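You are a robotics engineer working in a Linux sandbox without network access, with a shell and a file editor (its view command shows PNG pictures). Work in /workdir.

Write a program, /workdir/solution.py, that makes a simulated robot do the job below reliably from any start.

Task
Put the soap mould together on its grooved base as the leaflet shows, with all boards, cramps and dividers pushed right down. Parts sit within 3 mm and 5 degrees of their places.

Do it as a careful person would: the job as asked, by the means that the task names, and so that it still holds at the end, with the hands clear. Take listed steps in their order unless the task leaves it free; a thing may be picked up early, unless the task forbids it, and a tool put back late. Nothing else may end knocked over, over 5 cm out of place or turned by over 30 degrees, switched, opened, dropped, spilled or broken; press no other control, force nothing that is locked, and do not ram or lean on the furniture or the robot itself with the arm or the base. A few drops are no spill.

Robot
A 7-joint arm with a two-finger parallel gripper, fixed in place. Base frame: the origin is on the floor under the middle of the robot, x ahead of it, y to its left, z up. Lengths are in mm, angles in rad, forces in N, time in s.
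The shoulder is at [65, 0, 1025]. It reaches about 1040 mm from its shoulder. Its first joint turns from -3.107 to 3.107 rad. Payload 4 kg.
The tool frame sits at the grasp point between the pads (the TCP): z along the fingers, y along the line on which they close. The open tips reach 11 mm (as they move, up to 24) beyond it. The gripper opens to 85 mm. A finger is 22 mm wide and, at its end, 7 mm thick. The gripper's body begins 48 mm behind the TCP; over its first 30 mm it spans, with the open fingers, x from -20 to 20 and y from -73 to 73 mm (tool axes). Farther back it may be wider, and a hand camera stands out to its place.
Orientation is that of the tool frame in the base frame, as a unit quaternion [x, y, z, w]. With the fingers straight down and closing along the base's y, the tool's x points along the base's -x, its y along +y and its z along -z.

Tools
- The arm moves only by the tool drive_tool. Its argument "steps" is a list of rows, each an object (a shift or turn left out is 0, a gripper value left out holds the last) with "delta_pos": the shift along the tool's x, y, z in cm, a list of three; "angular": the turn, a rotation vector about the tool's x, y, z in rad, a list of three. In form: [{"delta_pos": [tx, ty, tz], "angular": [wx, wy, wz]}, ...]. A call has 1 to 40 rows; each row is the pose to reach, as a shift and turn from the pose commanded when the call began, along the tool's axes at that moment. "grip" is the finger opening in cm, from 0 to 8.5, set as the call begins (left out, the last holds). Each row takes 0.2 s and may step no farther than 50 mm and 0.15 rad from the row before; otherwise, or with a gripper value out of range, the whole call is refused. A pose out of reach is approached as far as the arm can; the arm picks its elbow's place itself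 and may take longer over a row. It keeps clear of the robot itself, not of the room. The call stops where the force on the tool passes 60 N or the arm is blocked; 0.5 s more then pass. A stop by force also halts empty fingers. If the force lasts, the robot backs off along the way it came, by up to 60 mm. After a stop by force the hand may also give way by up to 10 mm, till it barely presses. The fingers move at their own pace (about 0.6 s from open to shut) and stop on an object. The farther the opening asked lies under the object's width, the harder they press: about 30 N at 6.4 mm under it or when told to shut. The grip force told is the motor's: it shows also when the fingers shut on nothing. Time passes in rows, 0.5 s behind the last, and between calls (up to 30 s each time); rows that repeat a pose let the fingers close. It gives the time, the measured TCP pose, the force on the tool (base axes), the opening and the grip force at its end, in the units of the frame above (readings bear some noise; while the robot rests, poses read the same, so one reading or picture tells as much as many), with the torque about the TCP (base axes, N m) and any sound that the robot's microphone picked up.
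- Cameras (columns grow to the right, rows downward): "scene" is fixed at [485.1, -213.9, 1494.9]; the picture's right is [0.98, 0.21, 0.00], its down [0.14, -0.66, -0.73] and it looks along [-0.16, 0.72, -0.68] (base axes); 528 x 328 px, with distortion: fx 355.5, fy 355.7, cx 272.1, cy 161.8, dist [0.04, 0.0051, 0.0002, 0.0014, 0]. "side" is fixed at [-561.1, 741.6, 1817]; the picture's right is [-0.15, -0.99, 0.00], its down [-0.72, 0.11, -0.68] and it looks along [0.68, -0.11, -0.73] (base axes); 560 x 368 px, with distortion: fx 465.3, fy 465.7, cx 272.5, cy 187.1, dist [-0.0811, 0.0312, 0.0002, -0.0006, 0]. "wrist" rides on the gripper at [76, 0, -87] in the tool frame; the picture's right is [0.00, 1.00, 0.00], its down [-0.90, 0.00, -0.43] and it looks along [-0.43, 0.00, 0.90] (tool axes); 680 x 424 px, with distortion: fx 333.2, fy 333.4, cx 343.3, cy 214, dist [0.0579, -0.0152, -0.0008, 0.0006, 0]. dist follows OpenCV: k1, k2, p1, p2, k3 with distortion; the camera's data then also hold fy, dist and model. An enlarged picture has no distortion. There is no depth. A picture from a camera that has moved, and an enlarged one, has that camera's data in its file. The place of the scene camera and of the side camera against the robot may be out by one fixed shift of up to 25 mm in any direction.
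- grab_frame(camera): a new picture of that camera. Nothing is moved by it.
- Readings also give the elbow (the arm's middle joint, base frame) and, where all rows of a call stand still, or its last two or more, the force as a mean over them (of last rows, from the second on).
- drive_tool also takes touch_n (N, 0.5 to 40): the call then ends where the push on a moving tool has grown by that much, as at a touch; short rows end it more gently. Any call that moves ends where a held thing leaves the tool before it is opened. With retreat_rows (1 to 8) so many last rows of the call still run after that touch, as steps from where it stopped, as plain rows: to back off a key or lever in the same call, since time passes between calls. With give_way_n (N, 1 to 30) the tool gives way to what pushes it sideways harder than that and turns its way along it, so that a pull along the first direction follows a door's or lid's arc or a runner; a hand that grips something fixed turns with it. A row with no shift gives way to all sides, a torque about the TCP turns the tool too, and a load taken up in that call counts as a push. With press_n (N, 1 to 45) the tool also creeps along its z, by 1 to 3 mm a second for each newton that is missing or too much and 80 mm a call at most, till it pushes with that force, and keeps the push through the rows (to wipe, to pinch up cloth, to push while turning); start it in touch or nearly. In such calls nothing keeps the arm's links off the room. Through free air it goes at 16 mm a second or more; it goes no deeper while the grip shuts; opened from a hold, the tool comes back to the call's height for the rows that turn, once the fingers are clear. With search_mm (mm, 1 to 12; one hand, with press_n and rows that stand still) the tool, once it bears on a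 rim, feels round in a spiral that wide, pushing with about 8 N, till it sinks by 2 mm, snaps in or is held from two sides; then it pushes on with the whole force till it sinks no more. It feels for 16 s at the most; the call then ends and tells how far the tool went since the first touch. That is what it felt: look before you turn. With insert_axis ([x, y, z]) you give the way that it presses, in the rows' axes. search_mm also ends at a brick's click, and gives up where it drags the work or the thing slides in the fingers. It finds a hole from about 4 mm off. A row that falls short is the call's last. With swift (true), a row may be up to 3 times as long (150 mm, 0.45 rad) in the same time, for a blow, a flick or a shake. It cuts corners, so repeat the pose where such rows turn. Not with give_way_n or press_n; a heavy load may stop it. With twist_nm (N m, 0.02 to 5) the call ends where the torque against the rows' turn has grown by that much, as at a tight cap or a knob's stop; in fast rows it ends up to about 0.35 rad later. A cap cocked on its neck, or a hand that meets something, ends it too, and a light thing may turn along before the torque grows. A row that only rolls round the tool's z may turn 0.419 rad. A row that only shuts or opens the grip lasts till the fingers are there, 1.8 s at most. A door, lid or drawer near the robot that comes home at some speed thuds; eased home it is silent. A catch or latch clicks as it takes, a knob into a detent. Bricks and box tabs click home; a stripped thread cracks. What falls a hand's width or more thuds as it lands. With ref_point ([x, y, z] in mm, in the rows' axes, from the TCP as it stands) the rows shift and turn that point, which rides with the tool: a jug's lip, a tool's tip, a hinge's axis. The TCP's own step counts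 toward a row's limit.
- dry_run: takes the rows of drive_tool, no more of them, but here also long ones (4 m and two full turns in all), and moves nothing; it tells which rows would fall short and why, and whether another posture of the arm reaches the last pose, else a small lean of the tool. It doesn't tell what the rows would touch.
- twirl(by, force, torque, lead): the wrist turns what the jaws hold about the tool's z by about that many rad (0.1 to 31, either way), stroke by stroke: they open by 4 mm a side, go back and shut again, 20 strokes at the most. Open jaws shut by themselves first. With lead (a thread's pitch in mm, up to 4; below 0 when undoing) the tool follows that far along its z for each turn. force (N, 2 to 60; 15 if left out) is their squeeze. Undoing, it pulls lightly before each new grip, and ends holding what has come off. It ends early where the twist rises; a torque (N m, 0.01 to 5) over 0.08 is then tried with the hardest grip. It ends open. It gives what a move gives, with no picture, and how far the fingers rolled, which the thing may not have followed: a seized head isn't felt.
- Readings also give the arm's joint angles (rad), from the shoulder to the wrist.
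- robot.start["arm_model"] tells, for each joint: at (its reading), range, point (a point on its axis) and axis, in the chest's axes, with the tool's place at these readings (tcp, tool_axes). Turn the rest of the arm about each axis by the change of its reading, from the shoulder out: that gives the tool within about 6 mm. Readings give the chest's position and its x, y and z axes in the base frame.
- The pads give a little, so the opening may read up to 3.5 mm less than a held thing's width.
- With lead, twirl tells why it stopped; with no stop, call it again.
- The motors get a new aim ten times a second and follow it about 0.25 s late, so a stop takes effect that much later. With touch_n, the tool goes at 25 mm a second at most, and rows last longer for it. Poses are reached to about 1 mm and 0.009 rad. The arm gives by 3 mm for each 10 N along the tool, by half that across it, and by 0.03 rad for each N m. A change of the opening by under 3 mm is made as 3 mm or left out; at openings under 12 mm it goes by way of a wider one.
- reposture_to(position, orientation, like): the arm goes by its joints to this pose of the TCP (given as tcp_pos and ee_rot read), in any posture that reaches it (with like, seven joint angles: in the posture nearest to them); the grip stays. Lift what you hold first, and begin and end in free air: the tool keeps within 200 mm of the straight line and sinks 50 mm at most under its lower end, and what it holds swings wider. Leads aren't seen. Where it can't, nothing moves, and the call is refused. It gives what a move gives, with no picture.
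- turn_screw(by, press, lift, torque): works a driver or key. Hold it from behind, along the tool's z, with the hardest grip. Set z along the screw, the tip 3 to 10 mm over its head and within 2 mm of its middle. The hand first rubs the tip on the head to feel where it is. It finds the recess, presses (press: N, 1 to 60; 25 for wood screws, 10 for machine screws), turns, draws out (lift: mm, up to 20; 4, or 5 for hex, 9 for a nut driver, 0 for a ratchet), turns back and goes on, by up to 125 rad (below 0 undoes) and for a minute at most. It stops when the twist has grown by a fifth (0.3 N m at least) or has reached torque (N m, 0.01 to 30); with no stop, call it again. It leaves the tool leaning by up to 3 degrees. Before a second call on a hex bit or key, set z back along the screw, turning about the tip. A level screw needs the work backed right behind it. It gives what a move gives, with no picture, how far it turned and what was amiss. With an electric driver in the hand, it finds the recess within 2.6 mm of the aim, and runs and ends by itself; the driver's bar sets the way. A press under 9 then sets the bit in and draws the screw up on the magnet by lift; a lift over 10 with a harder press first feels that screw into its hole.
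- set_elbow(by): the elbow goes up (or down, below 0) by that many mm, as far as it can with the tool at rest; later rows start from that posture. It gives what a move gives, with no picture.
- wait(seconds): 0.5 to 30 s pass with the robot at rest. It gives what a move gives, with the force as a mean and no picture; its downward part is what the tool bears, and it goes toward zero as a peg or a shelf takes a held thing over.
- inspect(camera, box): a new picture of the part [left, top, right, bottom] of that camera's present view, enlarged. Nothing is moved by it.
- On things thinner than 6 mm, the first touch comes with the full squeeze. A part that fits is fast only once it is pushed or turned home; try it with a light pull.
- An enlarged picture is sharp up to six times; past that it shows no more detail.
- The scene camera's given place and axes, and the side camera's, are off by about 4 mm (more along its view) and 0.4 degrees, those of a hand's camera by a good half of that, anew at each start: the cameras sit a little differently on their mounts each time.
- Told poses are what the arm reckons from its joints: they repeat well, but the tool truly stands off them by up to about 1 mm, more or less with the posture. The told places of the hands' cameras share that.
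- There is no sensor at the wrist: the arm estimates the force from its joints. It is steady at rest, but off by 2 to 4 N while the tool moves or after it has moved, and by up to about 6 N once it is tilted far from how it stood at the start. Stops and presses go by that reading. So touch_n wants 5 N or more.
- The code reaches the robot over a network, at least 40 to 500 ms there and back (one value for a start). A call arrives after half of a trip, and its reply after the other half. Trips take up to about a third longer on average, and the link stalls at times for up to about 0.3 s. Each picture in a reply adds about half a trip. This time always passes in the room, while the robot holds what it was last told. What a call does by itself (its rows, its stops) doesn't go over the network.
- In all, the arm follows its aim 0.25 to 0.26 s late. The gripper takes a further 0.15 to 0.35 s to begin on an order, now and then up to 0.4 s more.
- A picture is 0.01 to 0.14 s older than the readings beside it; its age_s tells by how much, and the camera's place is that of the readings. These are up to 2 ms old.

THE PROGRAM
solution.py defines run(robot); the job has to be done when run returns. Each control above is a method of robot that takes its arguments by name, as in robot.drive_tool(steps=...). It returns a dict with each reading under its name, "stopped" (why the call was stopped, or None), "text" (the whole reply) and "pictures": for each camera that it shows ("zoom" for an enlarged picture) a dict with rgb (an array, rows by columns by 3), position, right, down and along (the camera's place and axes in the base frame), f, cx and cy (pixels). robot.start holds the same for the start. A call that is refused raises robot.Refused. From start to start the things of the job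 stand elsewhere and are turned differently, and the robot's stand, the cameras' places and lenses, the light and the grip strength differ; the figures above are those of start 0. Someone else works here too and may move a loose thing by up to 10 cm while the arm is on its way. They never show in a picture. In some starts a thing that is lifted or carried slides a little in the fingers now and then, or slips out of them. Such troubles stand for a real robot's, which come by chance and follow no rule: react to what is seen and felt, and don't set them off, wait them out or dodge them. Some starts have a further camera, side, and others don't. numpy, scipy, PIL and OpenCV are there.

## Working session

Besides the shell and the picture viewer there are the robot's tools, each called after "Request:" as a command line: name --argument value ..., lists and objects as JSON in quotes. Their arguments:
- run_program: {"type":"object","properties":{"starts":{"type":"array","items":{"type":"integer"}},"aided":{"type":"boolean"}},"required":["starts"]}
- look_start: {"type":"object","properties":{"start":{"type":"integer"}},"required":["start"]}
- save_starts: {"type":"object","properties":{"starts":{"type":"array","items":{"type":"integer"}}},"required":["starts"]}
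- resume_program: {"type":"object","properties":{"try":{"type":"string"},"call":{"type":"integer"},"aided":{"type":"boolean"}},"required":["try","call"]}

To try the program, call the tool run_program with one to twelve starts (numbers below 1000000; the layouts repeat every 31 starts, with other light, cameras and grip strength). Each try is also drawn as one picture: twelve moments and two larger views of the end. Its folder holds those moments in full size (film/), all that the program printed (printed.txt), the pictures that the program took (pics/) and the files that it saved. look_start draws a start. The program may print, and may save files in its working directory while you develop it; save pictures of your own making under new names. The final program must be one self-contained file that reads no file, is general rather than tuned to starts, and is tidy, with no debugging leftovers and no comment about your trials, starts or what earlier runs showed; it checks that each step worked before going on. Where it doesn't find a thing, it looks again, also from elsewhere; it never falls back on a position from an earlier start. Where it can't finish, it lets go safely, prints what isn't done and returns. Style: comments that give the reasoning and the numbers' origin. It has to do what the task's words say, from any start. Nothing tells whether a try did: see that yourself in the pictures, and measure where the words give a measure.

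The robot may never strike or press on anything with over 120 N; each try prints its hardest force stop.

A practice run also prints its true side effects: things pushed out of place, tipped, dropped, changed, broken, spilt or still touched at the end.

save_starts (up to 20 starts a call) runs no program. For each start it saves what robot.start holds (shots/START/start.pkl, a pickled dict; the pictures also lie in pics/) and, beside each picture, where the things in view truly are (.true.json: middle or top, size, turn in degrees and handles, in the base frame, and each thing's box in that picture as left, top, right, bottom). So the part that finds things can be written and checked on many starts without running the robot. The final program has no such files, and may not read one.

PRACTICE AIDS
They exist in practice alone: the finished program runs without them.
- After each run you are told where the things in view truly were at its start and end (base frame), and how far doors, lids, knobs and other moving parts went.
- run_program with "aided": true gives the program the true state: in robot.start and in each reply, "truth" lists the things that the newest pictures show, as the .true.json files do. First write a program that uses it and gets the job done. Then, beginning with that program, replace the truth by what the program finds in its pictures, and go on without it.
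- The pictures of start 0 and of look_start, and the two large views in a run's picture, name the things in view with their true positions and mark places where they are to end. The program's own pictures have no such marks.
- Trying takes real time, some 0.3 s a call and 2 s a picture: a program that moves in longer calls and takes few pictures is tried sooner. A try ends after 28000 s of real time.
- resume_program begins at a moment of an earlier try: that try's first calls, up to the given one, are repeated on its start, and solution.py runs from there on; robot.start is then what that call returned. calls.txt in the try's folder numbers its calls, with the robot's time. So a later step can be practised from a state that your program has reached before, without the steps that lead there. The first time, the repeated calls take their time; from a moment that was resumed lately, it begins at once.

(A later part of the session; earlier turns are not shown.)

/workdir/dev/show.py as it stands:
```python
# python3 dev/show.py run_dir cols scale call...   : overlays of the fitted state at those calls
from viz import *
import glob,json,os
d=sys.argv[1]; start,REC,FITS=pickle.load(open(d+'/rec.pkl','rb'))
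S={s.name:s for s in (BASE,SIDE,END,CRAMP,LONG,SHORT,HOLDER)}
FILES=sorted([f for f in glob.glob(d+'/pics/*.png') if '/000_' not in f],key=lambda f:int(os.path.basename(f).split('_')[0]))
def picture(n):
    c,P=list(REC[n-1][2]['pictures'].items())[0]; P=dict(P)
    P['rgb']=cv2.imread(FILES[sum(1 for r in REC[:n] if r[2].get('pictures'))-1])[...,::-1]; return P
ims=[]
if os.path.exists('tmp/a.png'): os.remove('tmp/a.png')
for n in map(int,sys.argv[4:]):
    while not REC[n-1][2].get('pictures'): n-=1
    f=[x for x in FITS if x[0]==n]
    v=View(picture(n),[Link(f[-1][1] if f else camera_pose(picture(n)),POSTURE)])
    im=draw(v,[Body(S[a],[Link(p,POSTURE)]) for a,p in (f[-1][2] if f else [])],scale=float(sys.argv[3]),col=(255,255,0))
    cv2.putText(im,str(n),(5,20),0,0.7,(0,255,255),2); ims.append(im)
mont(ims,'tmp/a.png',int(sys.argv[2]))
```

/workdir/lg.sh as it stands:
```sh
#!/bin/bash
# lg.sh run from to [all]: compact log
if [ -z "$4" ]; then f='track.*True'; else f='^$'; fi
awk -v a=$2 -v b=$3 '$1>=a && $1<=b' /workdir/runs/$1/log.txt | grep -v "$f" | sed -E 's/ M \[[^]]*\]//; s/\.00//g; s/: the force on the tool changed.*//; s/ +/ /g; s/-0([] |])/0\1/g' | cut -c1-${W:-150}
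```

```bash
cd /workdir && export W=230; ./lg.sh 042_start123 322 340 all | cut -c1-200; ./lg.sh 042_start123 358 432 all | grep -v "|215 0\|-215 0"| cut -c1-200; python3 dev/show.py runs/042_start123 4 0.6 360 361 373 374 400 401 414 415 420 421 422 423
```

```text
 322 528.2 track short divider held True 0.97/9 0.71/13 [0.37 -0.08 -0.35|1 9 -3] 
 322 528.2 MOVED base [86.2 -25.7 0.0]
 322 528.2 PUT short divider [-59.0 0.0 22.0]
 323 537.0 drive [58.60 329.02 -116.64|460 1 -2954]x33 F [0.5 -2.2 -0.7] w 4.0 
 324 539.1 drive [-7.28 -10.44 -0.67|20 0 -123]x6 F [0.6 -1.5 -1.6] w 4.0 
 326 539.1 track short divider held True 0.90/9 0.74/43 [0.04 0.10 0.88|-3 0 0] 
 326 539.1 track base False 0.07/184 0.07/91 [0 0 0|0 0 0] top[0.31 -0.52 -0.06|1 0 1]
 326 539.1 track base False 0.12/66 0.05/28 [0 0 0|0 0 0] top[0.31 -0.52 -0.06|1 0 1]
 326 539.1 TROUBLE the base is no longer where it was
 326 539.1 CAUGHT Trouble the base is no longer where it was
 327 542.0 drive [0 0 0|0 0 0]x3 F [0.7 -1.6 -1.6] w 4.0 
 328 542.0 SETDOWN [480.1 399.8 730.1] up [0.0 0.0 1.0] polar [0.8 576.7 799.0 -0.8 0.0 0.2 0.0]
 329 547.3 drive [-6.88 -235.10 1.84|-35 -1 228]x17 F [1.1 -0.8 0.2] w 4.0 
 331 547.3 track short divider held True 0.71/9 0.80/29 [0.16 -0.23 0.37|-1 -1 2] 
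 332 549.6 drive [-0.20 -0.23 0.34|0 -1 2]x1 F [1.1 -1.0 0.2] w 4.0 
 334 549.6 track short divider held True 0.71/9 0.79/29 [-0.05 -0.05 0.11|0 0 1] 
 335 551.9 drive [0.04 -0.05 0.12|0 0 1]x1 F [1.0 -1.0 0.2] w 4.0 
 336 557.8 drive [-18.90 0.35 120.53|0 0 0]x25 {'touch_n': 10.0} F [1.7 -1.2 -0.5] w 4.0 
 337 560.5 drive [-6.20 0.11 39.52|0 0 0]x27 {'touch_n': 6} F [0.9 -1.3 -0.2] w 4.0 stopped in row 9
 339 563.2 drive [0 0 0|0 0 0]x4 {'grip': 1.6} F [1.0 -1.0 -0.9] w 16.1 
 339 563.2 let go, up [01 01 1. ] low 1.2
 340 565.9 drive [38.15 -0.41 -242.31|0 0 0]x9 F [1.1 0.1 -1.0] w 16.1 
 360 607.0 drive [-44.28 212.11 -20.92|-194 0 407]x8 F [1.3 -0.1 0.6] w 16.1 
 363 607.0 EXAMINE short divider True [474.9 400.9 743.9] up [ 0. -0.94 0.34] miss None
 363 607.0 SURVEY level 730.1 mount [-1.49 1.53 2.33|-2 -1 -2] [('base', [560.0, 205.0, 730.0], -77), ('short divider', [653.0, -102.0, 738.0], 15), ('short divider', [676.0, -189.0, 738.0], -165), ('
 363 607.0 PICK short divider [467.4 433.0 732.1] x 0.0 pitch 0 depth 5 roll 0
 364 613.0 drive [12.91 0 -27.08|0 0 0]x6 F [0.8 -0.1 -0.4] w 16.1 
 365 616.5 drive [-2.21 -141.08 190.20|-406 -495 232]x13 {'grip': 8.1} F [0.5 -0.4 -1.1] w 81.6 
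 367 616.5 track short divider True 0.84/31 0.75/32 [-0.04 -0.48 -0.95|1 -4 1] top[-0.43 -0.15 -0.08|0 0 1]
 368 619.5 drive [-0.94 -17.33 62.08|0 4 0]x5 F [1.0 0.6 -1.0] w 81.6 
 370 619.5 track short divider True 0.91/36 0.72/17 [0.07 -0.06 0.02|2 0 0] top[-0.77 -0.47 -0.20|0 0 1]
 371 622.5 drive [-0.53 0.28 13.26|1 1 0]x4 {'touch_n': 10.0} F [1.6 0.3 2.6] w 82.1 
 373 622.5 track short divider True 0.86/45 0.73/16 [-0.07 0.02 0.12|0 2 -1] top[-0.68 -0.48 -0.11|0 0 1]
 374 626.0 drive [0 0 0|0 0 0]x4 {'grip': 0.0} F [-0.1 0.0 2.0] w 0.0 stopped in row 3: the held thing left the tool; the commande
 374 626.0 TROUBLE the arm stopped (stopped in row 3: the held thing left the tool; the commanded pose is now the measured one)
 374 626.0 CAUGHT Trouble the arm stopped (stopped in row 3: the held thing left the tool; the commanded pose is now the measured one)
 375 627.5 drive [0 0 0|0 0 0]x3 F [0.3 -0.1 0.8] w 0.0 
 376 629.5 drive [0 0 -45|0 0 0]x6 F [0.6 0.2 -1.7] w 0.0 
 377 632.2 drive [1.71 78.70 -222.05|12 14 5]x9 F [0.6 0.2 -0.5] w 0.0 
 378 635.9 drive [-294.05 -35.26 -50.51|543 554 -980]x14 F [1.8 -1.7 -0.6] w 0.0 
 382 642.1 drive [-46.41 201.35 -22.22|-216 0 451]x8 F [-0.6 -1.1 -0.4] w 0.0 
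 384 645.2 drive [-46.20 201.08 -22.31|-215 -1 451]x8 F [1.1 -0.6 0.5] w 0.0 
 386 649.4 repos {'position': [471.1118751168632, -83.52416765274769, 1103.461628714524], 'like': [-0.2075596706022997, -0.050390737227897775, 0.0, 1.820558958244204, -0.011826385630328265, 0.92849362
 387 652.0 drive [195.44 2.21 124.98|-6 0 7]x9 F [0.4 -0.5 -1.0] w 0.0 
 395 669.7 drive [-212.01 150.89 9.68|-136 0 284]x10 F [1.1 -0.2 -0.5] w 0.0 
 398 673.4 drive [-43.89 212.02 -20.68|-196 0 407]x8 F [1.0 -1.1 -0.5] w 0.0 
 401 673.4 EXAMINE short divider True [478.9 396.7 744.6] up [ 0. -0.93 0.36] miss None
 401 673.4 SURVEY level 730.0 mount [-1.49 1.53 2.33|-2 -1 -2] [('base', [560.0, 205.0, 730.0], -77), ('short divider', [653.0, -102.0, 738.0], -165), ('short divider', [676.0, -189.0, 738.0], -165), 
 401 673.4 PICK short divider [471.6 428.5 732.0] x 0.0 pitch 0 depth 5 roll 0
 402 679.5 drive [12.91 0 -27.08|0 0 0]x6 F [0.8 -0.8 -1.9] w 0.0 
 403 685.8 drive [20.78 -142.78 142.52|713 -618 -2774]x26 {'grip': 8.1} F [1.6 -0.5 -1.6] w 81.2 
 404 687.6 drive [-0.04 18.96 49.05|0 0 0]x5 {'grip': 8.1} F [1.8 -0.5 -1.3] w 81.2 
 406 687.6 track short divider True 0.85/31 0.73/26 [-0.98 -0.76 -1.01|-4 -4 2] top[0.11 0.07 0.09|0 0 -1]
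 407 690.8 drive [-0.12 18.64 61.34|5 -3 1]x5 F [0.7 -1.8 -1.2] w 81.2 
 409 690.8 track short divider True 0.90/36 0/0 [0.86 0.14 0.37|2 2 -2] top[-0.03 -0.14 -0.14|0 0 0]
 410 693.7 drive [-0.57 -0.28 13.04|-2 2 0]x4 {'touch_n': 10.0} F [-0.5 0.8 2.4] w 81.6 
 412 693.7 track short divider True 0.88/37 0/0 [0.03 -0.08 0.03|-1 -1 1] top[-0.02 -0.15 -0.13|0 0 0]
 413 697.8 drive [0 0 0|0 0 0]x4 {'grip': 0.0} F [0.7 10.4 15.9] w 36.3 
 415 697.8 track short divider held False 0.07/26 0/0 [0 0 0|0 0 0] 
 415 697.8 SETDOWN [545.0 -228.8 732.0] up [0.0 -1.0 -0.0] polar [-0.5 518.1 747.4 2.1 0.3 -0.0 0.0]
 416 703.7 drive [97.48 -626.42 114.38|-52 521 1680]x31 F [-0.7 -1.7 5.9] w 13.6 stopped in row 4: the held thing left the tool; the commande
 416 703.7 TROUBLE the arm stopped (stopped in row 4: the held thing left the tool; the commanded pose is now the measured one)
 416 703.7 CAUGHT Trouble the arm stopped (stopped in row 4: the held thing left the tool; the commanded pose is now the measured one)
 417 705.2 drive [0 0 0|0 0 0]x3 F [-0.8 -1.7 5.9] w 13.6 
 418 705.2 SETDOWN [545.0 -228.8 732.0] up [0.0 -1.0 -0.0] polar [-0.5 518.1 747.4 2.1 0.3 -0.0 0.0]
 419 713.1 drive [93.79 -610.02 160.99|-48 537 1666]x30 F [1.0 -1.7 1.7] w 4.0 thud, thud, thud
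 421 713.1 track short divider held False 0.06/23 0.04/28 [0 0 0|0 0 0] 
 421 713.1 TROUBLE the short divider has shifted in the fingers
 423 713.1 track short divider held False 0.06/23 0.04/28 [0 0 0|0 0 0] 
 423 713.1 TROUBLE the short divider has shifted in the fingers
 424 725.1 drive [3.08 31.28 117.88|0 0 0]x25 {'touch_n': 10.0} F [-1.2 1.7 2.0] w 4.0 stopped in row 10
 426 727.6 drive [0 0 0|0 0 0]x4 {'grip': 1.6} F [-1.5 -0.2 0.9] w 16.1 thud
 426 727.6 let go, up [ 0.015 -1. 09] low 80.6
 427 729.7 drive [0 0 -45|0 0 0]x6 F [0.5 -0.9 -0.2] w 16.1 thud
 428 732.0 drive [-5.28 -45.33 -166.45|-3 0 0]x7 F [0.8 -0.1 0.8] w 16.1 
 429 737.2 drive [616.14 -264.55 26.72|-361 521 443]x22 F [0.8 -2.3 0.2] w 16.1 
```

View /workdir/tmp/a.png

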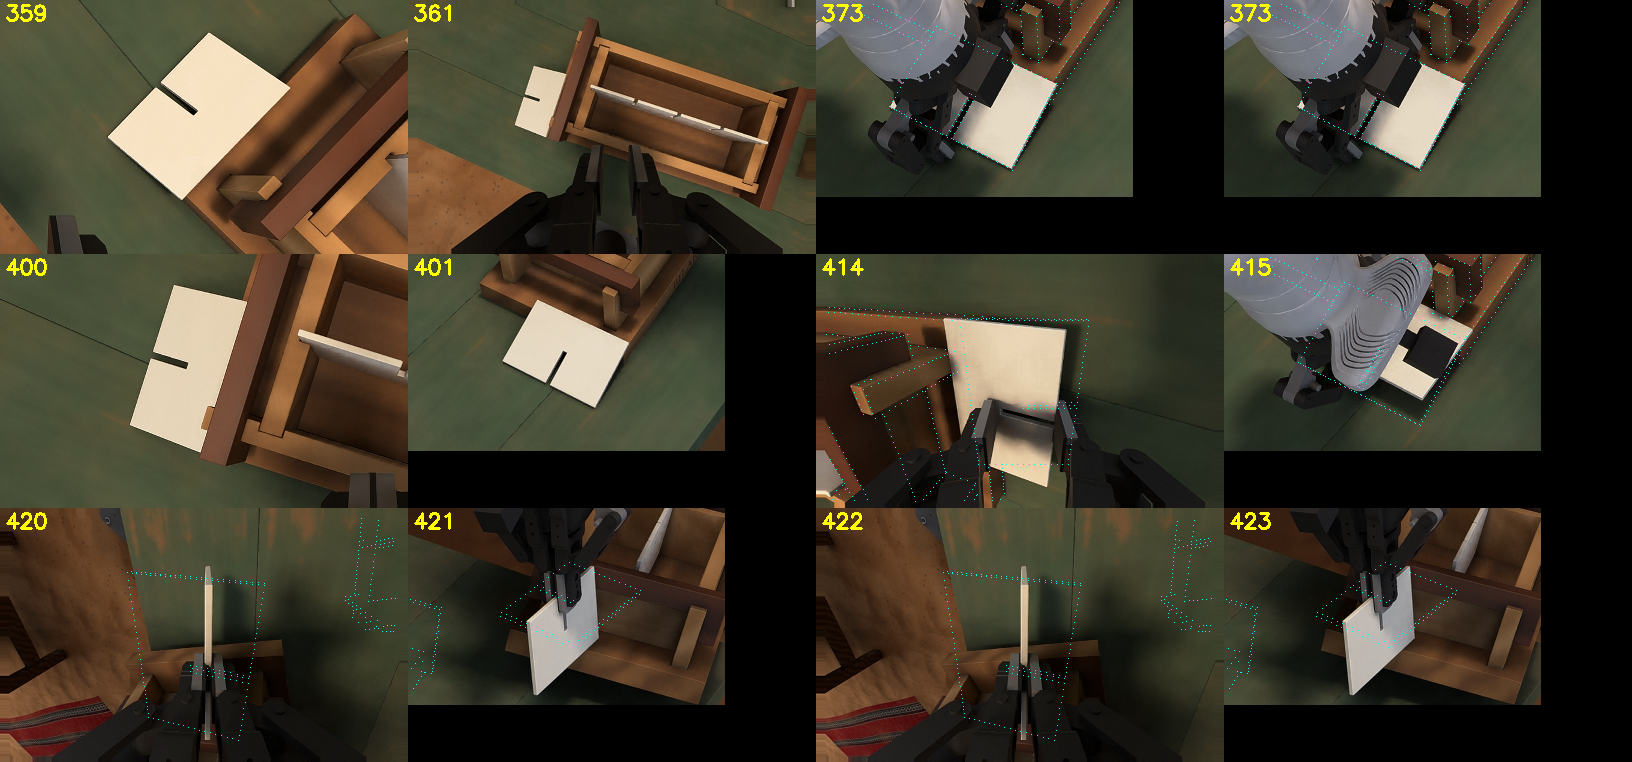

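```bash
cd /workdir && export W=230; ./lg.sh 042_start128 257 445 | grep -v "|215 0\|-215 0"| cut -c1-180 | head -90; python3 dev/show.py runs/042_start128 4 0.6 298 302 307 335 350 359 390 410 420 428 433 441
```

```text
 257 360.0 track base False 0.15/36 0.30/62 [0 0 0|0 0 0] top[0.22 -0.04 0.34|0 0 0]
 257 360.0 track base False 0.15/36 0.09/29 [0 0 0|0 0 0] top[0.22 -0.04 0.34|0 0 0]
 257 360.0 TROUBLE the base is no longer where it was
 257 360.0 CAUGHT Trouble the base is no longer where it was
 258 361.9 drive [0 0 0|0 0 0]x3 F [-0.6 -1.2 1.2] w 4.1 
 259 361.9 SETDOWN [-5.6 651.6 739.4] up [0.0 0.0 1.0] polar [1.7 655.5 805.4 -2.5 -0.0 -0.0 0.0]
 260 367.4 drive [-382.28 95.97 -13.77|-5 -3 93]x20 F [0.2 -0.4 1.1] w 4.1 
 263 368.7 drive [0.86 1.23 -0.53|-1 2 -3]x1 F [0.0 0.0 1.1] w 4.1 
 266 370.1 drive [-0.08 -0.02 -0.03|0 0 0]x1 F [-0.1 0.0 1.2] w 4.1 
 267 375.8 drive [0.04 -0.27 122|0 0 0]x25 {'touch_n': 10.0} F [-0.3 -0.2 1.5] w 4.1 
 268 378.3 drive [0.01 -0.09 40|0 0 0]x27 {'touch_n': 6} F [0.9 1.3 1.8] w 4.1 stopped in row 10
 270 380.3 drive [0 0 0|0 0 0]x4 {'grip': 1.6} F [0.5 2.1 1.3] w 16.0 
 270 380.3 let go, up [-02 02 1. ] low -0.3
 271 382.7 drive [0.54 1.61 -239.30|9 -10 0]x9 F [-0.1 1.0 0.5] w 16.0 
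 272 390.3 drive [126.21 236.91 -32.17|583 132 -2642]x25 F [-0.2 1.6 1.0] w 16.0 
 274 393.0 drive [-46.41 202.57 -22.11|-213 0 451]x8 F [-1.7 3.0 -0.1] w 16.0 
 276 398.3 repos {'position': [124.27013063132236, 414.4825185017123, 1105.1993562100345], 'like': [1.427371047219281, -0.05234826502327006, 0.0, 1.8172604995070476, 0.017507878414
 277 400.6 drive [-58.59 202.27 8.99|-201 -1 448]x8 F [-0.2 0.8 0.4] w 16.0 
 279 403.1 drive [-46.40 201.34 -23.07|-216 0 451]x8 F [-0.9 0.2 1.1] w 16.0 
 281 405.8 drive [207.58 0 98.54|0 0 0]x9 F [-0.7 1.1 1.4] w 16.0 
 289 426.8 drive [-119.78 28.31 54.93|-21 0 44]x7 F [0.2 0.4 1.8] w 16.0 
 292 429.7 drive [-40.02 218.40 -18.95|-171 0 360]x9 F [0.3 0.3 -0.2] w 16.0 
 295 429.7 EXAMINE long divider True [-3.9 652.9 773.8] up [-0. -0. 1.] miss None
 296 433.7 drive [-53.81 -12.75 -25.82|11 0 -23]x5 F [-0.2 1.6 1.0] w 16.0 
 299 436.6 drive [-42.74 213.82 -20.43|-188 -1 394]x9 F [0.1 0.3 0.7] w 16.0 
 302 436.6 EXAMINE cramp True [233.1 570.8 810.5] up [0.06 0.01 1. ] miss None
 302 436.6 SURVEY level 739.4 mount [-0.69 -0.51 3.50|-2 -3 1] [('base', [345.0, 476.0, 739.0], 140), ('short divider', [633.0, 246.0, 747.0], 49), ('short divider', [599.0, 276.0,
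 302 436.6 MOVED cramp [-87.0 -23.2 0.0]
 302 436.6 PICK cramp [145.3 546.5 788.3] x 15 pitch -0.15 depth 15 roll 0
 303 440.6 drive [12.90 0 -27.09|0 0 0]x6 F [-0.4 1.0 0.4] w 16.0 
 304 446.5 drive [-31.28 -193.02 66.57|534 -89 -2887]x26 {'grip': 2.7} F [0.5 1.0 0.3] w 26.9 
 305 447.9 drive [1.12 2.50 0.88|-3 -7 -39]x4 {'grip': 2.7} F [0.6 0.9 0.2] w 26.9 
 307 447.9 track cramp False 0.10/19 0.10/45 [0 0 0|0 0 0] top[0.22 -0.04 0.34|0 0 0]
 307 447.9 TROUBLE the cramp is no longer where it was
 307 447.9 CAUGHT Trouble the cramp is no longer where it was
 308 450.5 drive [0 0 0|0 0 0]x3 F [0.6 0.9 0.1] w 26.9 
 309 452.5 drive [0 0 -45|0 0 0]x6 F [0.1 1.1 -0.2] w 26.9 
 310 454.1 drive [-6.02 0.38 -69.75|1 1 -1]x5 F [0.4 1.8 1.1] w 26.9 
 311 459.6 drive [135.34 -11.94 -41.58|-444 242 2422]x24 F [1.2 1.3 1.1] w 26.9 
 315 464.6 drive [-46.41 201.28 -22.98|-219 1 451]x8 F [-1.7 1.2 -0.8] w 26.9 
 319 469.7 drive [207.60 0 99.01|0 0 0]x9 F [-1.5 1.1 0.9] w 26.9 
 327 493.8 drive [-139.82 -159.08 43.97|123 0 -257]x9 F [-0.2 0.7 1.0] w 26.9 
 330 496.7 drive [-39.62 218.47 -18.90|-171 0 358]x9 F [-1.5 1.5 0.9] w 26.9 
 333 496.7 EXAMINE long divider True [-3.9 652.8 773.7] up [-0. -0. 1.] miss None
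 334 500.8 drive [-53.71 -13.42 -25.61|11 0 -23]x5 F [0.1 2.2 0.7] w 26.9 
 337 503.8 drive [-42.76 213.83 -20.39|-188 0 394]x9 F [-1.2 0.5 1.2] w 26.9 
 340 503.8 EXAMINE cramp True [233.0 570.9 810.4] up [0.07 0. 1. ] miss None
 340 503.8 SURVEY level 739.4 mount [-0.69 -0.51 3.50|-2 -3 1] [('base', [345.0, 476.0, 739.0], 140), ('short divider', [599.0, 276.0, 747.0], 49), ('short divider', [667.0, 217.0,
 340 503.8 PICK cramp [232.2 569.7 788.4] x 15 pitch -0.15 depth 15 roll 0
 341 507.9 drive [12.91 0 -27.08|0 0 0]x6 F [0.8 1.6 0.2] w 26.9 
 342 513.8 drive [24.18 -128.93 93.24|537 -85 -2886]x26 {'grip': 2.7} F [-0.4 1.0 0.3] w 26.9 
 343 515.3 drive [-0.12 2.03 1|-3 -7 -39]x4 {'grip': 2.7} F [-0.7 1.2 0.7] w 26.9 
 346 517.5 drive [7.35 0.80 63.96|13 0 0]x5 F [-0.9 0.4 1.8] w 26.9 
 349 519.8 drive [2.24 0.17 22.61|-9 -5 0]x6 {'touch_n': 10.0} F [-0.2 0.9 1.7] w 26.9 
 352 522.3 drive [0 0 0|0 0 0]x4 {'grip': 0.0} F [-0.6 1.4 1.7] w 16.0 
 354 522.3 PUT cramp [147.0 0.0 45.0]
 357 524.5 drive [-0.70 -0.06 -7.76|0 0 0]x2 {'touch_n': 25.0} F [1.8 -0.1 -2.6] w 16.0 
 359 524.5 track base False 0.34/58 0.51/73 [0 0 0|0 0 0] top[0.16 0.14 0.24|-1 1 -2]
 359 524.5 track base False 0.34/49 0.51/66 [0 0 0|0 0 0] top[0.16 0.14 0.24|-1 1 -2]
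 359 524.5 TROUBLE the base is no longer where it was
 359 524.5 CAUGHT Trouble the base is no longer where it was
 360 526.4 drive [0 0 0|0 0 0]x3 F [1.1 0.2 -2.9] w 16.0 
 363 528.7 drive [0 0 0|0 0 0]x4 {'grip': 2.8} F [0.1 0.0 -0.1] w 28.1 
 363 528.7 let go, up [0.068 0.011 0.998] low 50.0
 364 530.5 drive [0 0 -45|0 0 0]x6 F [-1.3 0.5 -1.1] w 28.1 
 365 532.6 drive [-13 -1.63 -148.78|2 1 2]x7 F [-1.0 -0.1 1.6] w 28.1 
 366 539.0 drive [319.68 136.39 -59.79|-378 333 2068]x21 F [0.1 0.5 1.1] w 28.1 
 370 547.1 repos {'position': [115136748142236, 415.73297062360496, 1104.9237550369628], 'like': [1.4371498228222237, -0.05202720172569808, 0.0, 1.8175054072105294, -03614019062099
 371 549.4 drive [-58.14 200.95 4.61|-219 2 448]x8 F [-1.3 2.1 -0.8] w 28.1 
 375 554.5 drive [207.60 0 99.18|0 0 0]x9 F [0.3 -0.2 -0.3] w 28.1 
 381 563.8 drive [-71.82 -311.55 -34.92|216 0 -451]x11 F [-0.2 -0.1 0.5] w 28.1 
 383 572.2 drive [-120.98 40.90 52.37|-31 0 65]x7 F [-1.4 -0.1 0.9] w 28.1 
 386 575.1 drive [-39.50 218.44 -18.91|-171 0 358]x9 F [-0.7 1.1 1.5] w 28.1 
 389 575.1 EXAMINE long divider True [-3.9 653.1 774.0] up [-0. -0.01 1. ] miss None
 390 579.0 drive [-54.58 -13.69 -26.01|12 0 -24]x5 F [2.0 1.9 0.9] w 28.1 
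 393 581.9 drive [-42.84 213.70 -20.43|-188 0 395]x9 F [-0.3 0.4 -0.2] w 28.1 
 396 581.9 EXAMINE cramp True [231.9 570.3 814.2] up [0.01 0.02 1. ] miss None
 396 581.9 SURVEY level 739.3 mount [-0.69 -0.51 3.50|-2 -3 1] [('base', [344.0, 475.0, 739.0], 140), ('short divider', [633.0, 246.0, 747.0], 49), ('short divider', [599.0, 276.0,
 396 581.9 PICK cramp [232.0 569.8 792.2] x 10 pitch 0 depth 15 roll 0
 397 585.9 drive [12.91 0 -27.08|0 0 0]x6 F [-0.5 0.8 -1.0] w 28.1 
 398 591.6 drive [30.05 -129.50 93.71|676 -96 -2841]x25 {'grip': 2.7} F [-1.1 -0.4 1.1] w 28.1 
 399 593.2 drive [-0.26 2.17 0.97|1 -7 -41]x5 {'grip': 2.7} F [0.0 -1.0 0.6] w 28.1 
 402 595.4 drive [0.20 1.33 63.57|-1 2 2]x5 F [-0.1 0.1 1.3] w 28.1 
 405 597.7 drive [0.09 0.35 23.30|1 -4 -1]x6 {'touch_n': 10.0} F [0.3 0.4 2.7] w 28.1 
 408 600.0 drive [0 0 0|0 0 0]x4 {'grip': 0.0} F [0.2 -0.2 2.5] w 16.0 
 410 600.0 PUT cramp [147.0 0.0 45.0]
 413 602.0 drive [0.04 -0.07 -3.13|0 0 0]x1 {'touch_n': 25.0} F [-0.4 -0.1 -0.3] w 16.0 
 415 602.0 sunk 56 x 0.4 y -0.3 1.4 z 0.7 -2.4 F [0.3 -0.2 -0.3] lag -0.9 
 416 603.4 drive [0.96 -1.15 1.16|-24 -10 -9]x1 F [-1.1 0.3 -0.8] w 16.0 
 418 603.4 lined 55 x 0.1 y -0.2 0.2 z -0.1 -0.5
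```

View /workdir/tmp/a.png

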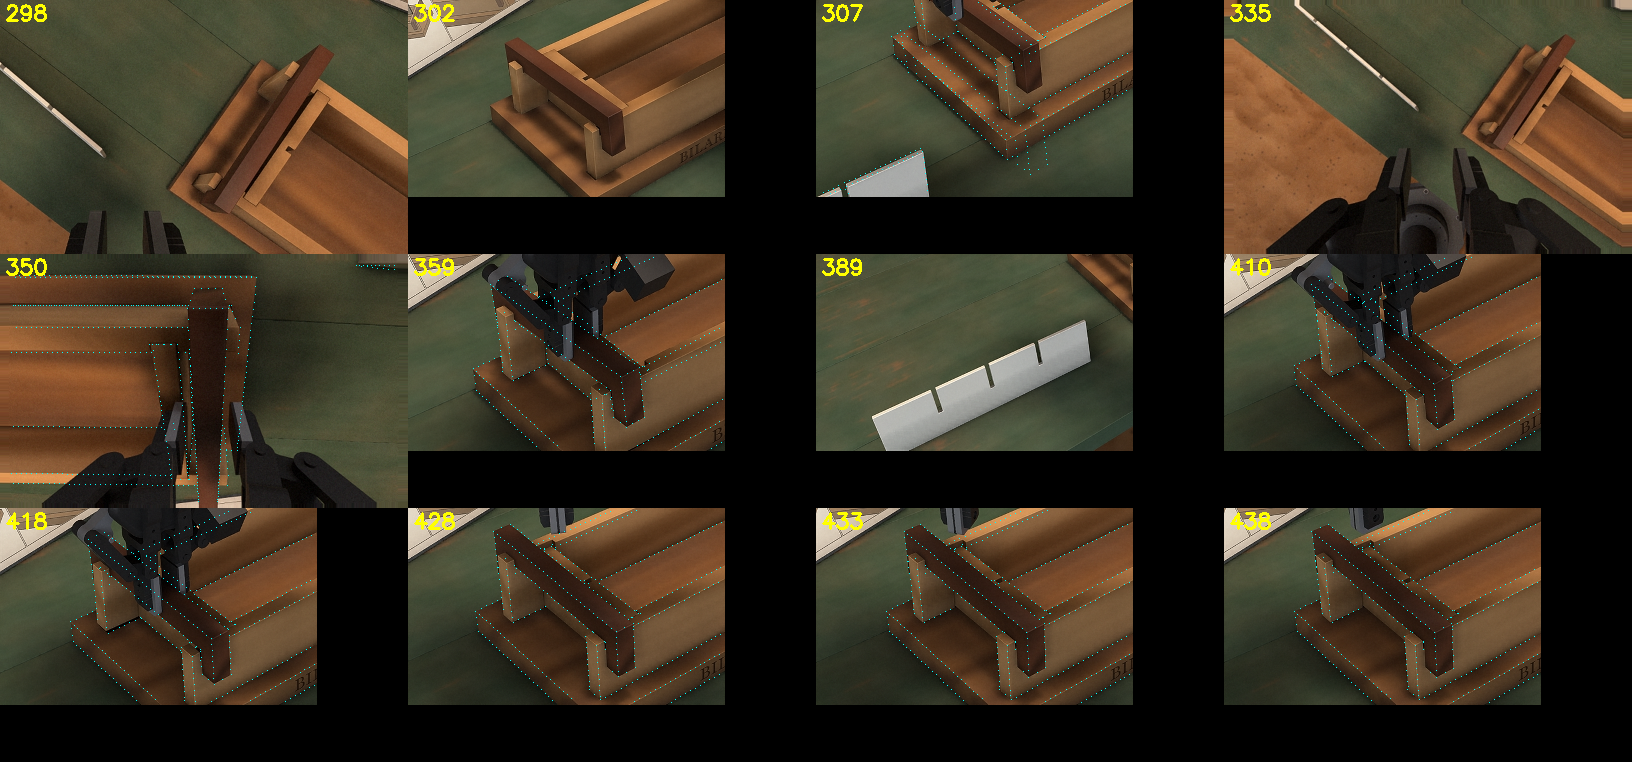

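```bash
cd /workdir && export W=230; ./lg.sh 042_start128 130 257 | grep -i "proud\|PUT\|PICK\|TROUB"| cut -c1-180;  ./lg.sh 042_start128 340 360 all | cut -c1-150; python3 dev/show.py runs/042_start128 2 1.6 257 302 345 357
```

```text
 138 229.1 PUT short end [-122.5 0.0 22.0]
 156 250.8 proud short end [0.3 -0.3] 0.79 
 156 250.8 PICK cramp [270.5 316.2 739.0] x 10 pitch 0 depth 15 roll 0
 166 264.6 PUT cramp [147.0 0.0 45.0]
 195 293.3 proud cramp [1.6 0.4] 0.62 
 195 293.3 PICK cramp [196.2 441.3 739.1] x 0 pitch -0.45 depth 15 roll 0
 205 307.7 PUT cramp [-147.0 0.0 45.0]
 244 341.3 proud cramp [0.7 -0.2] 0.67 
 244 341.3 PICK long divider [565.4 305.8 746.7] x 0 pitch 0 depth 28 roll 0
 254 353.4 PUT long divider [0.0 0.0 22.0]
 257 360.0 TROUBLE the base is no longer where it was
 257 360.0 CAUGHT Trouble the base is no longer where it was
 340 503.8 EXAMINE cramp True [233.0 570.9 810.4] up [0.07 0. 1. ] miss None
 340 503.8 SURVEY level 739.4 mount [-0.69 -0.51 3.50|-2 -3 1] [('base', [345.0, 476.0, 739.0], 140), ('short divider', [599.0, 276.0, 747.0], 49), ('
 340 503.8 PICK cramp [232.2 569.7 788.4] x 15 pitch -0.15 depth 15 roll 0
 341 507.9 drive [12.91 0 -27.08|0 0 0]x6 F [0.8 1.6 0.2] w 26.9 
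 342 513.8 drive [24.18 -128.93 93.24|537 -85 -2886]x26 {'grip': 2.7} F [-0.4 1.0 0.3] w 26.9 
 343 515.3 drive [-0.12 2.03 1|-3 -7 -39]x4 {'grip': 2.7} F [-0.7 1.2 0.7] w 26.9 
 345 515.3 track cramp True 0.67/19 0.73/38 [-0.10 -0.64 -0.30|-9 -10 -2] top[-0.23 -0.10 0.15|1 0 0]
 346 517.5 drive [7.35 0.80 63.96|13 0 0]x5 F [-0.9 0.4 1.8] w 26.9 
 348 517.5 track cramp True 0.66/22 0.72/32 [0.30 0.25 0.21|10 3 2] top[-0.17 0.79 0.16|0 0 -1]
 349 519.8 drive [2.24 0.17 22.61|-9 -5 0]x6 {'touch_n': 10.0} F [-0.2 0.9 1.7] w 26.9 
 351 519.8 track cramp True 0.68/21 0.74/26 [-0.20 -0.29 -0.21|-4 6 -2] top[-0.29 0.64 0.10|-1 0 0]
 352 522.3 drive [0 0 0|0 0 0]x4 {'grip': 0.0} F [-0.6 1.4 1.7] w 16.0 
 354 522.3 track cramp held True 0.66/19 0.74/27 [-0.46 -0.27 0.10|0 3 2] 
 354 522.3 PUT cramp [147.0 0.0 45.0]
 356 522.3 track cramp held True 0.67/19 0.72/27 [0.17 0 0.03|0 -3 -1] 
 356 522.3 track base True 0.67/64 0.68/75 [-0.15 0.78 0|0 0 -2] top[0.16 0.14 0.24|-1 1 -2]
 357 524.5 drive [-0.70 -0.06 -7.76|0 0 0]x2 {'touch_n': 25.0} F [1.8 -0.1 -2.6] w 16.0 
 359 524.5 track cramp held True 0.66/19 0.66/29 [0.32 0.05 0.12|1 2 1] 
 359 524.5 track base False 0.34/58 0.51/73 [0 0 0|0 0 0] top[0.16 0.14 0.24|-1 1 -2]
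 359 524.5 track base False 0.34/49 0.51/66 [0 0 0|0 0 0] top[0.16 0.14 0.24|-1 1 -2]
 359 524.5 TROUBLE the base is no longer where it was
 359 524.5 CAUGHT Trouble the base is no longer where it was
 360 526.4 drive [0 0 0|0 0 0]x3 F [1.1 0.2 -2.9] w 16.0 
```

View /workdir/tmp/a.png

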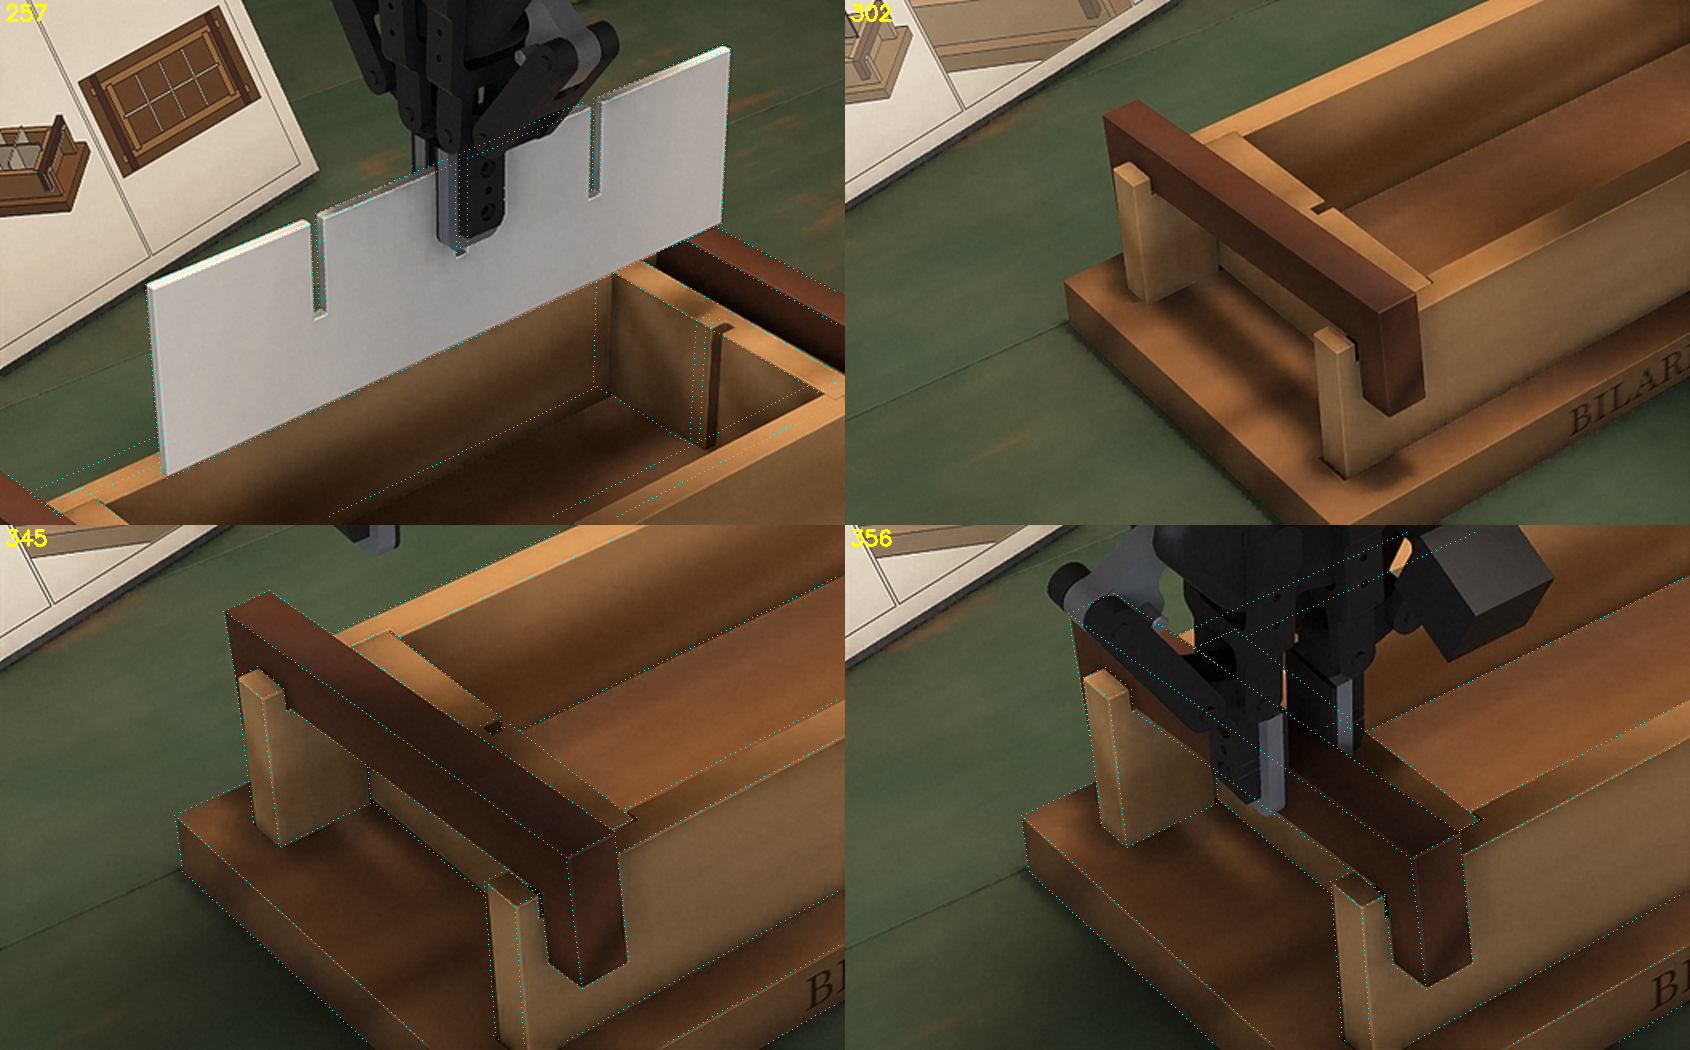

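```bash
cd /workdir && export W=230; ./lg.sh 042_start128 176 196 all | cut -c1-150;  ./lg.sh 042_start128 228 245 all | cut -c1-150; python3 dev/show.py runs/042_start128 2 1.3 194 195 243 244
```

```text
 176 277.3 drive [-0.03 0.03 13.67|0 0 0]x4 {'touch_n': 25.0} F [1.0 1.2 2.0] w 16.0 
 178 277.3 track cramp held True 0.73/14 0.72/28 [1.07 -0.09 -1.05|-1 -7 0] 
 178 277.3 track base True 0.84/57 0.77/86 [0.04 0.08 0|0 0 0] top[0.32 0.59 0.21|0 0 0]
 178 277.3 sunk 56 x -1.8 y 4.2 4.1 z -2.2 -1.0 F [-1.6 0.0 2.0] lag -0.3 
 179 278.8 drive [-1.47 -4.08 0.37|0 -8 1]x1 F [2.2 1.9 1.3] w 16.0 
 181 278.8 track cramp held True 0.57/14 0.73/31 [-0.73 0.06 0.50|0 3 0] 
 181 278.8 track base True 0.82/52 0.80/82 [-0.02 0.05 0|0 0 0] top[0.37 0.74 -0.03|1 0 0]
 182 280.2 drive [0.29 0.31 1.34|-4 4 2]x1 F [1.1 1.6 3.8] w 16.0 
 184 281.3 drive [-0.29 0.31 -0.04|10 1 1]x1 F [0.3 0.7 2.1] w 16.0 
 185 281.3 lined 54 x -0.3 y -0.0 -0.1 z -0.4 -0.4
 186 282.6 drive [0.01 0.04 5.49|0 0 0]x2 {'touch_n': 25.0} F [0.7 -0.3 7.6] w 16.0 
 187 283.4 drive [-0.01 -0.04 -4.98|0 0 0]x1 F [1.1 1.6 2.7] w 16.0 
 189 285.5 drive [0 0 0|0 0 0]x4 {'grip': 2.8} F [-0.4 1.0 1.9] w 28.1 
 189 285.5 let go, up [-08 -09 1. ] low 52.2
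 190 286.7 drive [-0.03 -0.20 -26.16|0 0 0]x3 F [0.3 0.5 -0.2] w 28.1 
 191 289.0 drive [-8.84 0.51 -0.30|-8 -1 -504]x8 {'grip': 0.0} F [-0.3 1.0 0.8] w 0.0 
 192 291.9 drive [0 0 53.83|0 0 0]x11 {'touch_n': 40} F [0.8 -0.5 5.1] w 0.0 stopped in row 11
 193 293.3 drive [-2.51 -1.09 -49.29|2 -9 -4]x4 F [-0.6 2.2 -1.8] w 0.0 
 195 293.3 track base True 0.75/96 0.68/134 [-0.04 -0.43 0|0 0 1] top[0.11 0.85 0.05|-2 1 -1]
 195 293.3 track cramp True 0.75/96 0.72/134 [0.28 -0.21 0.89|0 -7 -1] top[0.25 0.85 0.01|-2 1 0]
 195 293.3 proud cramp [1.6 0.4] 0.62 
 195 293.3 PICK cramp [196.2 441.3 739.1] x 0 pitch -0.45 depth 15 roll 0
 196 296.1 drive [0 0 -30|0 0 0]x6 F [-0.7 1.8 -0.7] w 0.0 
 228 326.3 track cramp held True 0.75/19 0.63/35 [-0.20 0.07 -0.21|1 3 -1] 
 228 326.3 track base True 0.85/62 0.80/79 [-0.02 0.08 0|0 0 0] top[-0.10 0.34 0.38|0 1 0]
 228 326.3 sunk 56 x -0.1 y 3.8 5.1 z -0.1 -1.2 F [-1.6 -0.3 0.2] lag -0.4 
 229 327.7 drive [-0.74 -4.67 0.80|-4 5 -1]x1 F [0.8 0.7 0.0] w 16.0 
 231 327.7 track cramp held True 0.75/19 0.64/34 [-0.22 0.04 0.40|0 -5 1] 
 231 327.7 track base True 0.78/56 0.79/77 [-0.05 0.04 0|0 0 0] top[0.01 0.56 0.03|1 1 0]
 232 329.2 drive [1.07 0.03 0.93|-2 -7 6]x1 F [0.7 0.6 0.8] w 16.0 
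 234 330.2 drive [-0.28 0.23 -0.15|8 1 -7]x1 F [1.0 0.5 0.8] w 16.0 
 235 330.2 lined 55 x -0.2 y -0.5 0.3 z -0.3 -0.7
 236 331.5 drive [2.78 0.05 5.74|0 0 0]x2 {'touch_n': 25.0} F [1.1 0.3 0.7] w 16.0 
 238 333.6 drive [0 0 0|0 0 0]x4 {'grip': 2.8} F [3.0 -0.6 0.3] w 28.1 
 238 333.6 let go, up [ 01 -06 1. ] low 48.2
 239 334.9 drive [-11.76 -0.20 -24.31|0 0 0]x3 F [1.1 0.1 0.5] w 28.1 
 240 337.3 drive [-9.38 0.57 4.77|105 443 489]x9 {'grip': 0.0} F [0.5 0.2 0.5] w 0.0 
 241 339.8 drive [0 0 49.29|0 0 0]x10 {'touch_n': 40} F [-0.8 -0.2 5.7] w 0.0 stopped in row 9
 242 341.3 drive [-0.90 -0.10 -45|-2 2 5]x4 F [-0.4 1.1 0.2] w 0.0 
 244 341.3 track base True 0.78/100 0.74/115 [-0.14 -0.46 0|0 0 3] top[0.32 0.72 0.10|2 1 -1]
 244 341.3 track cramp True 0.77/100 0.75/115 [0.14 0.04 0.21|1 -4 0] top[0.35 0.74 0.08|2 1 -1]
 244 341.3 proud cramp [0.7 -0.2] 0.67 
 244 341.3 PICK long divider [565.4 305.8 746.7] x 0 pitch 0 depth 28 roll 0
 245 344.1 drive [0 0 -30|0 0 0]x6 F [0.6 0.7 0.2] w 0.0 
```

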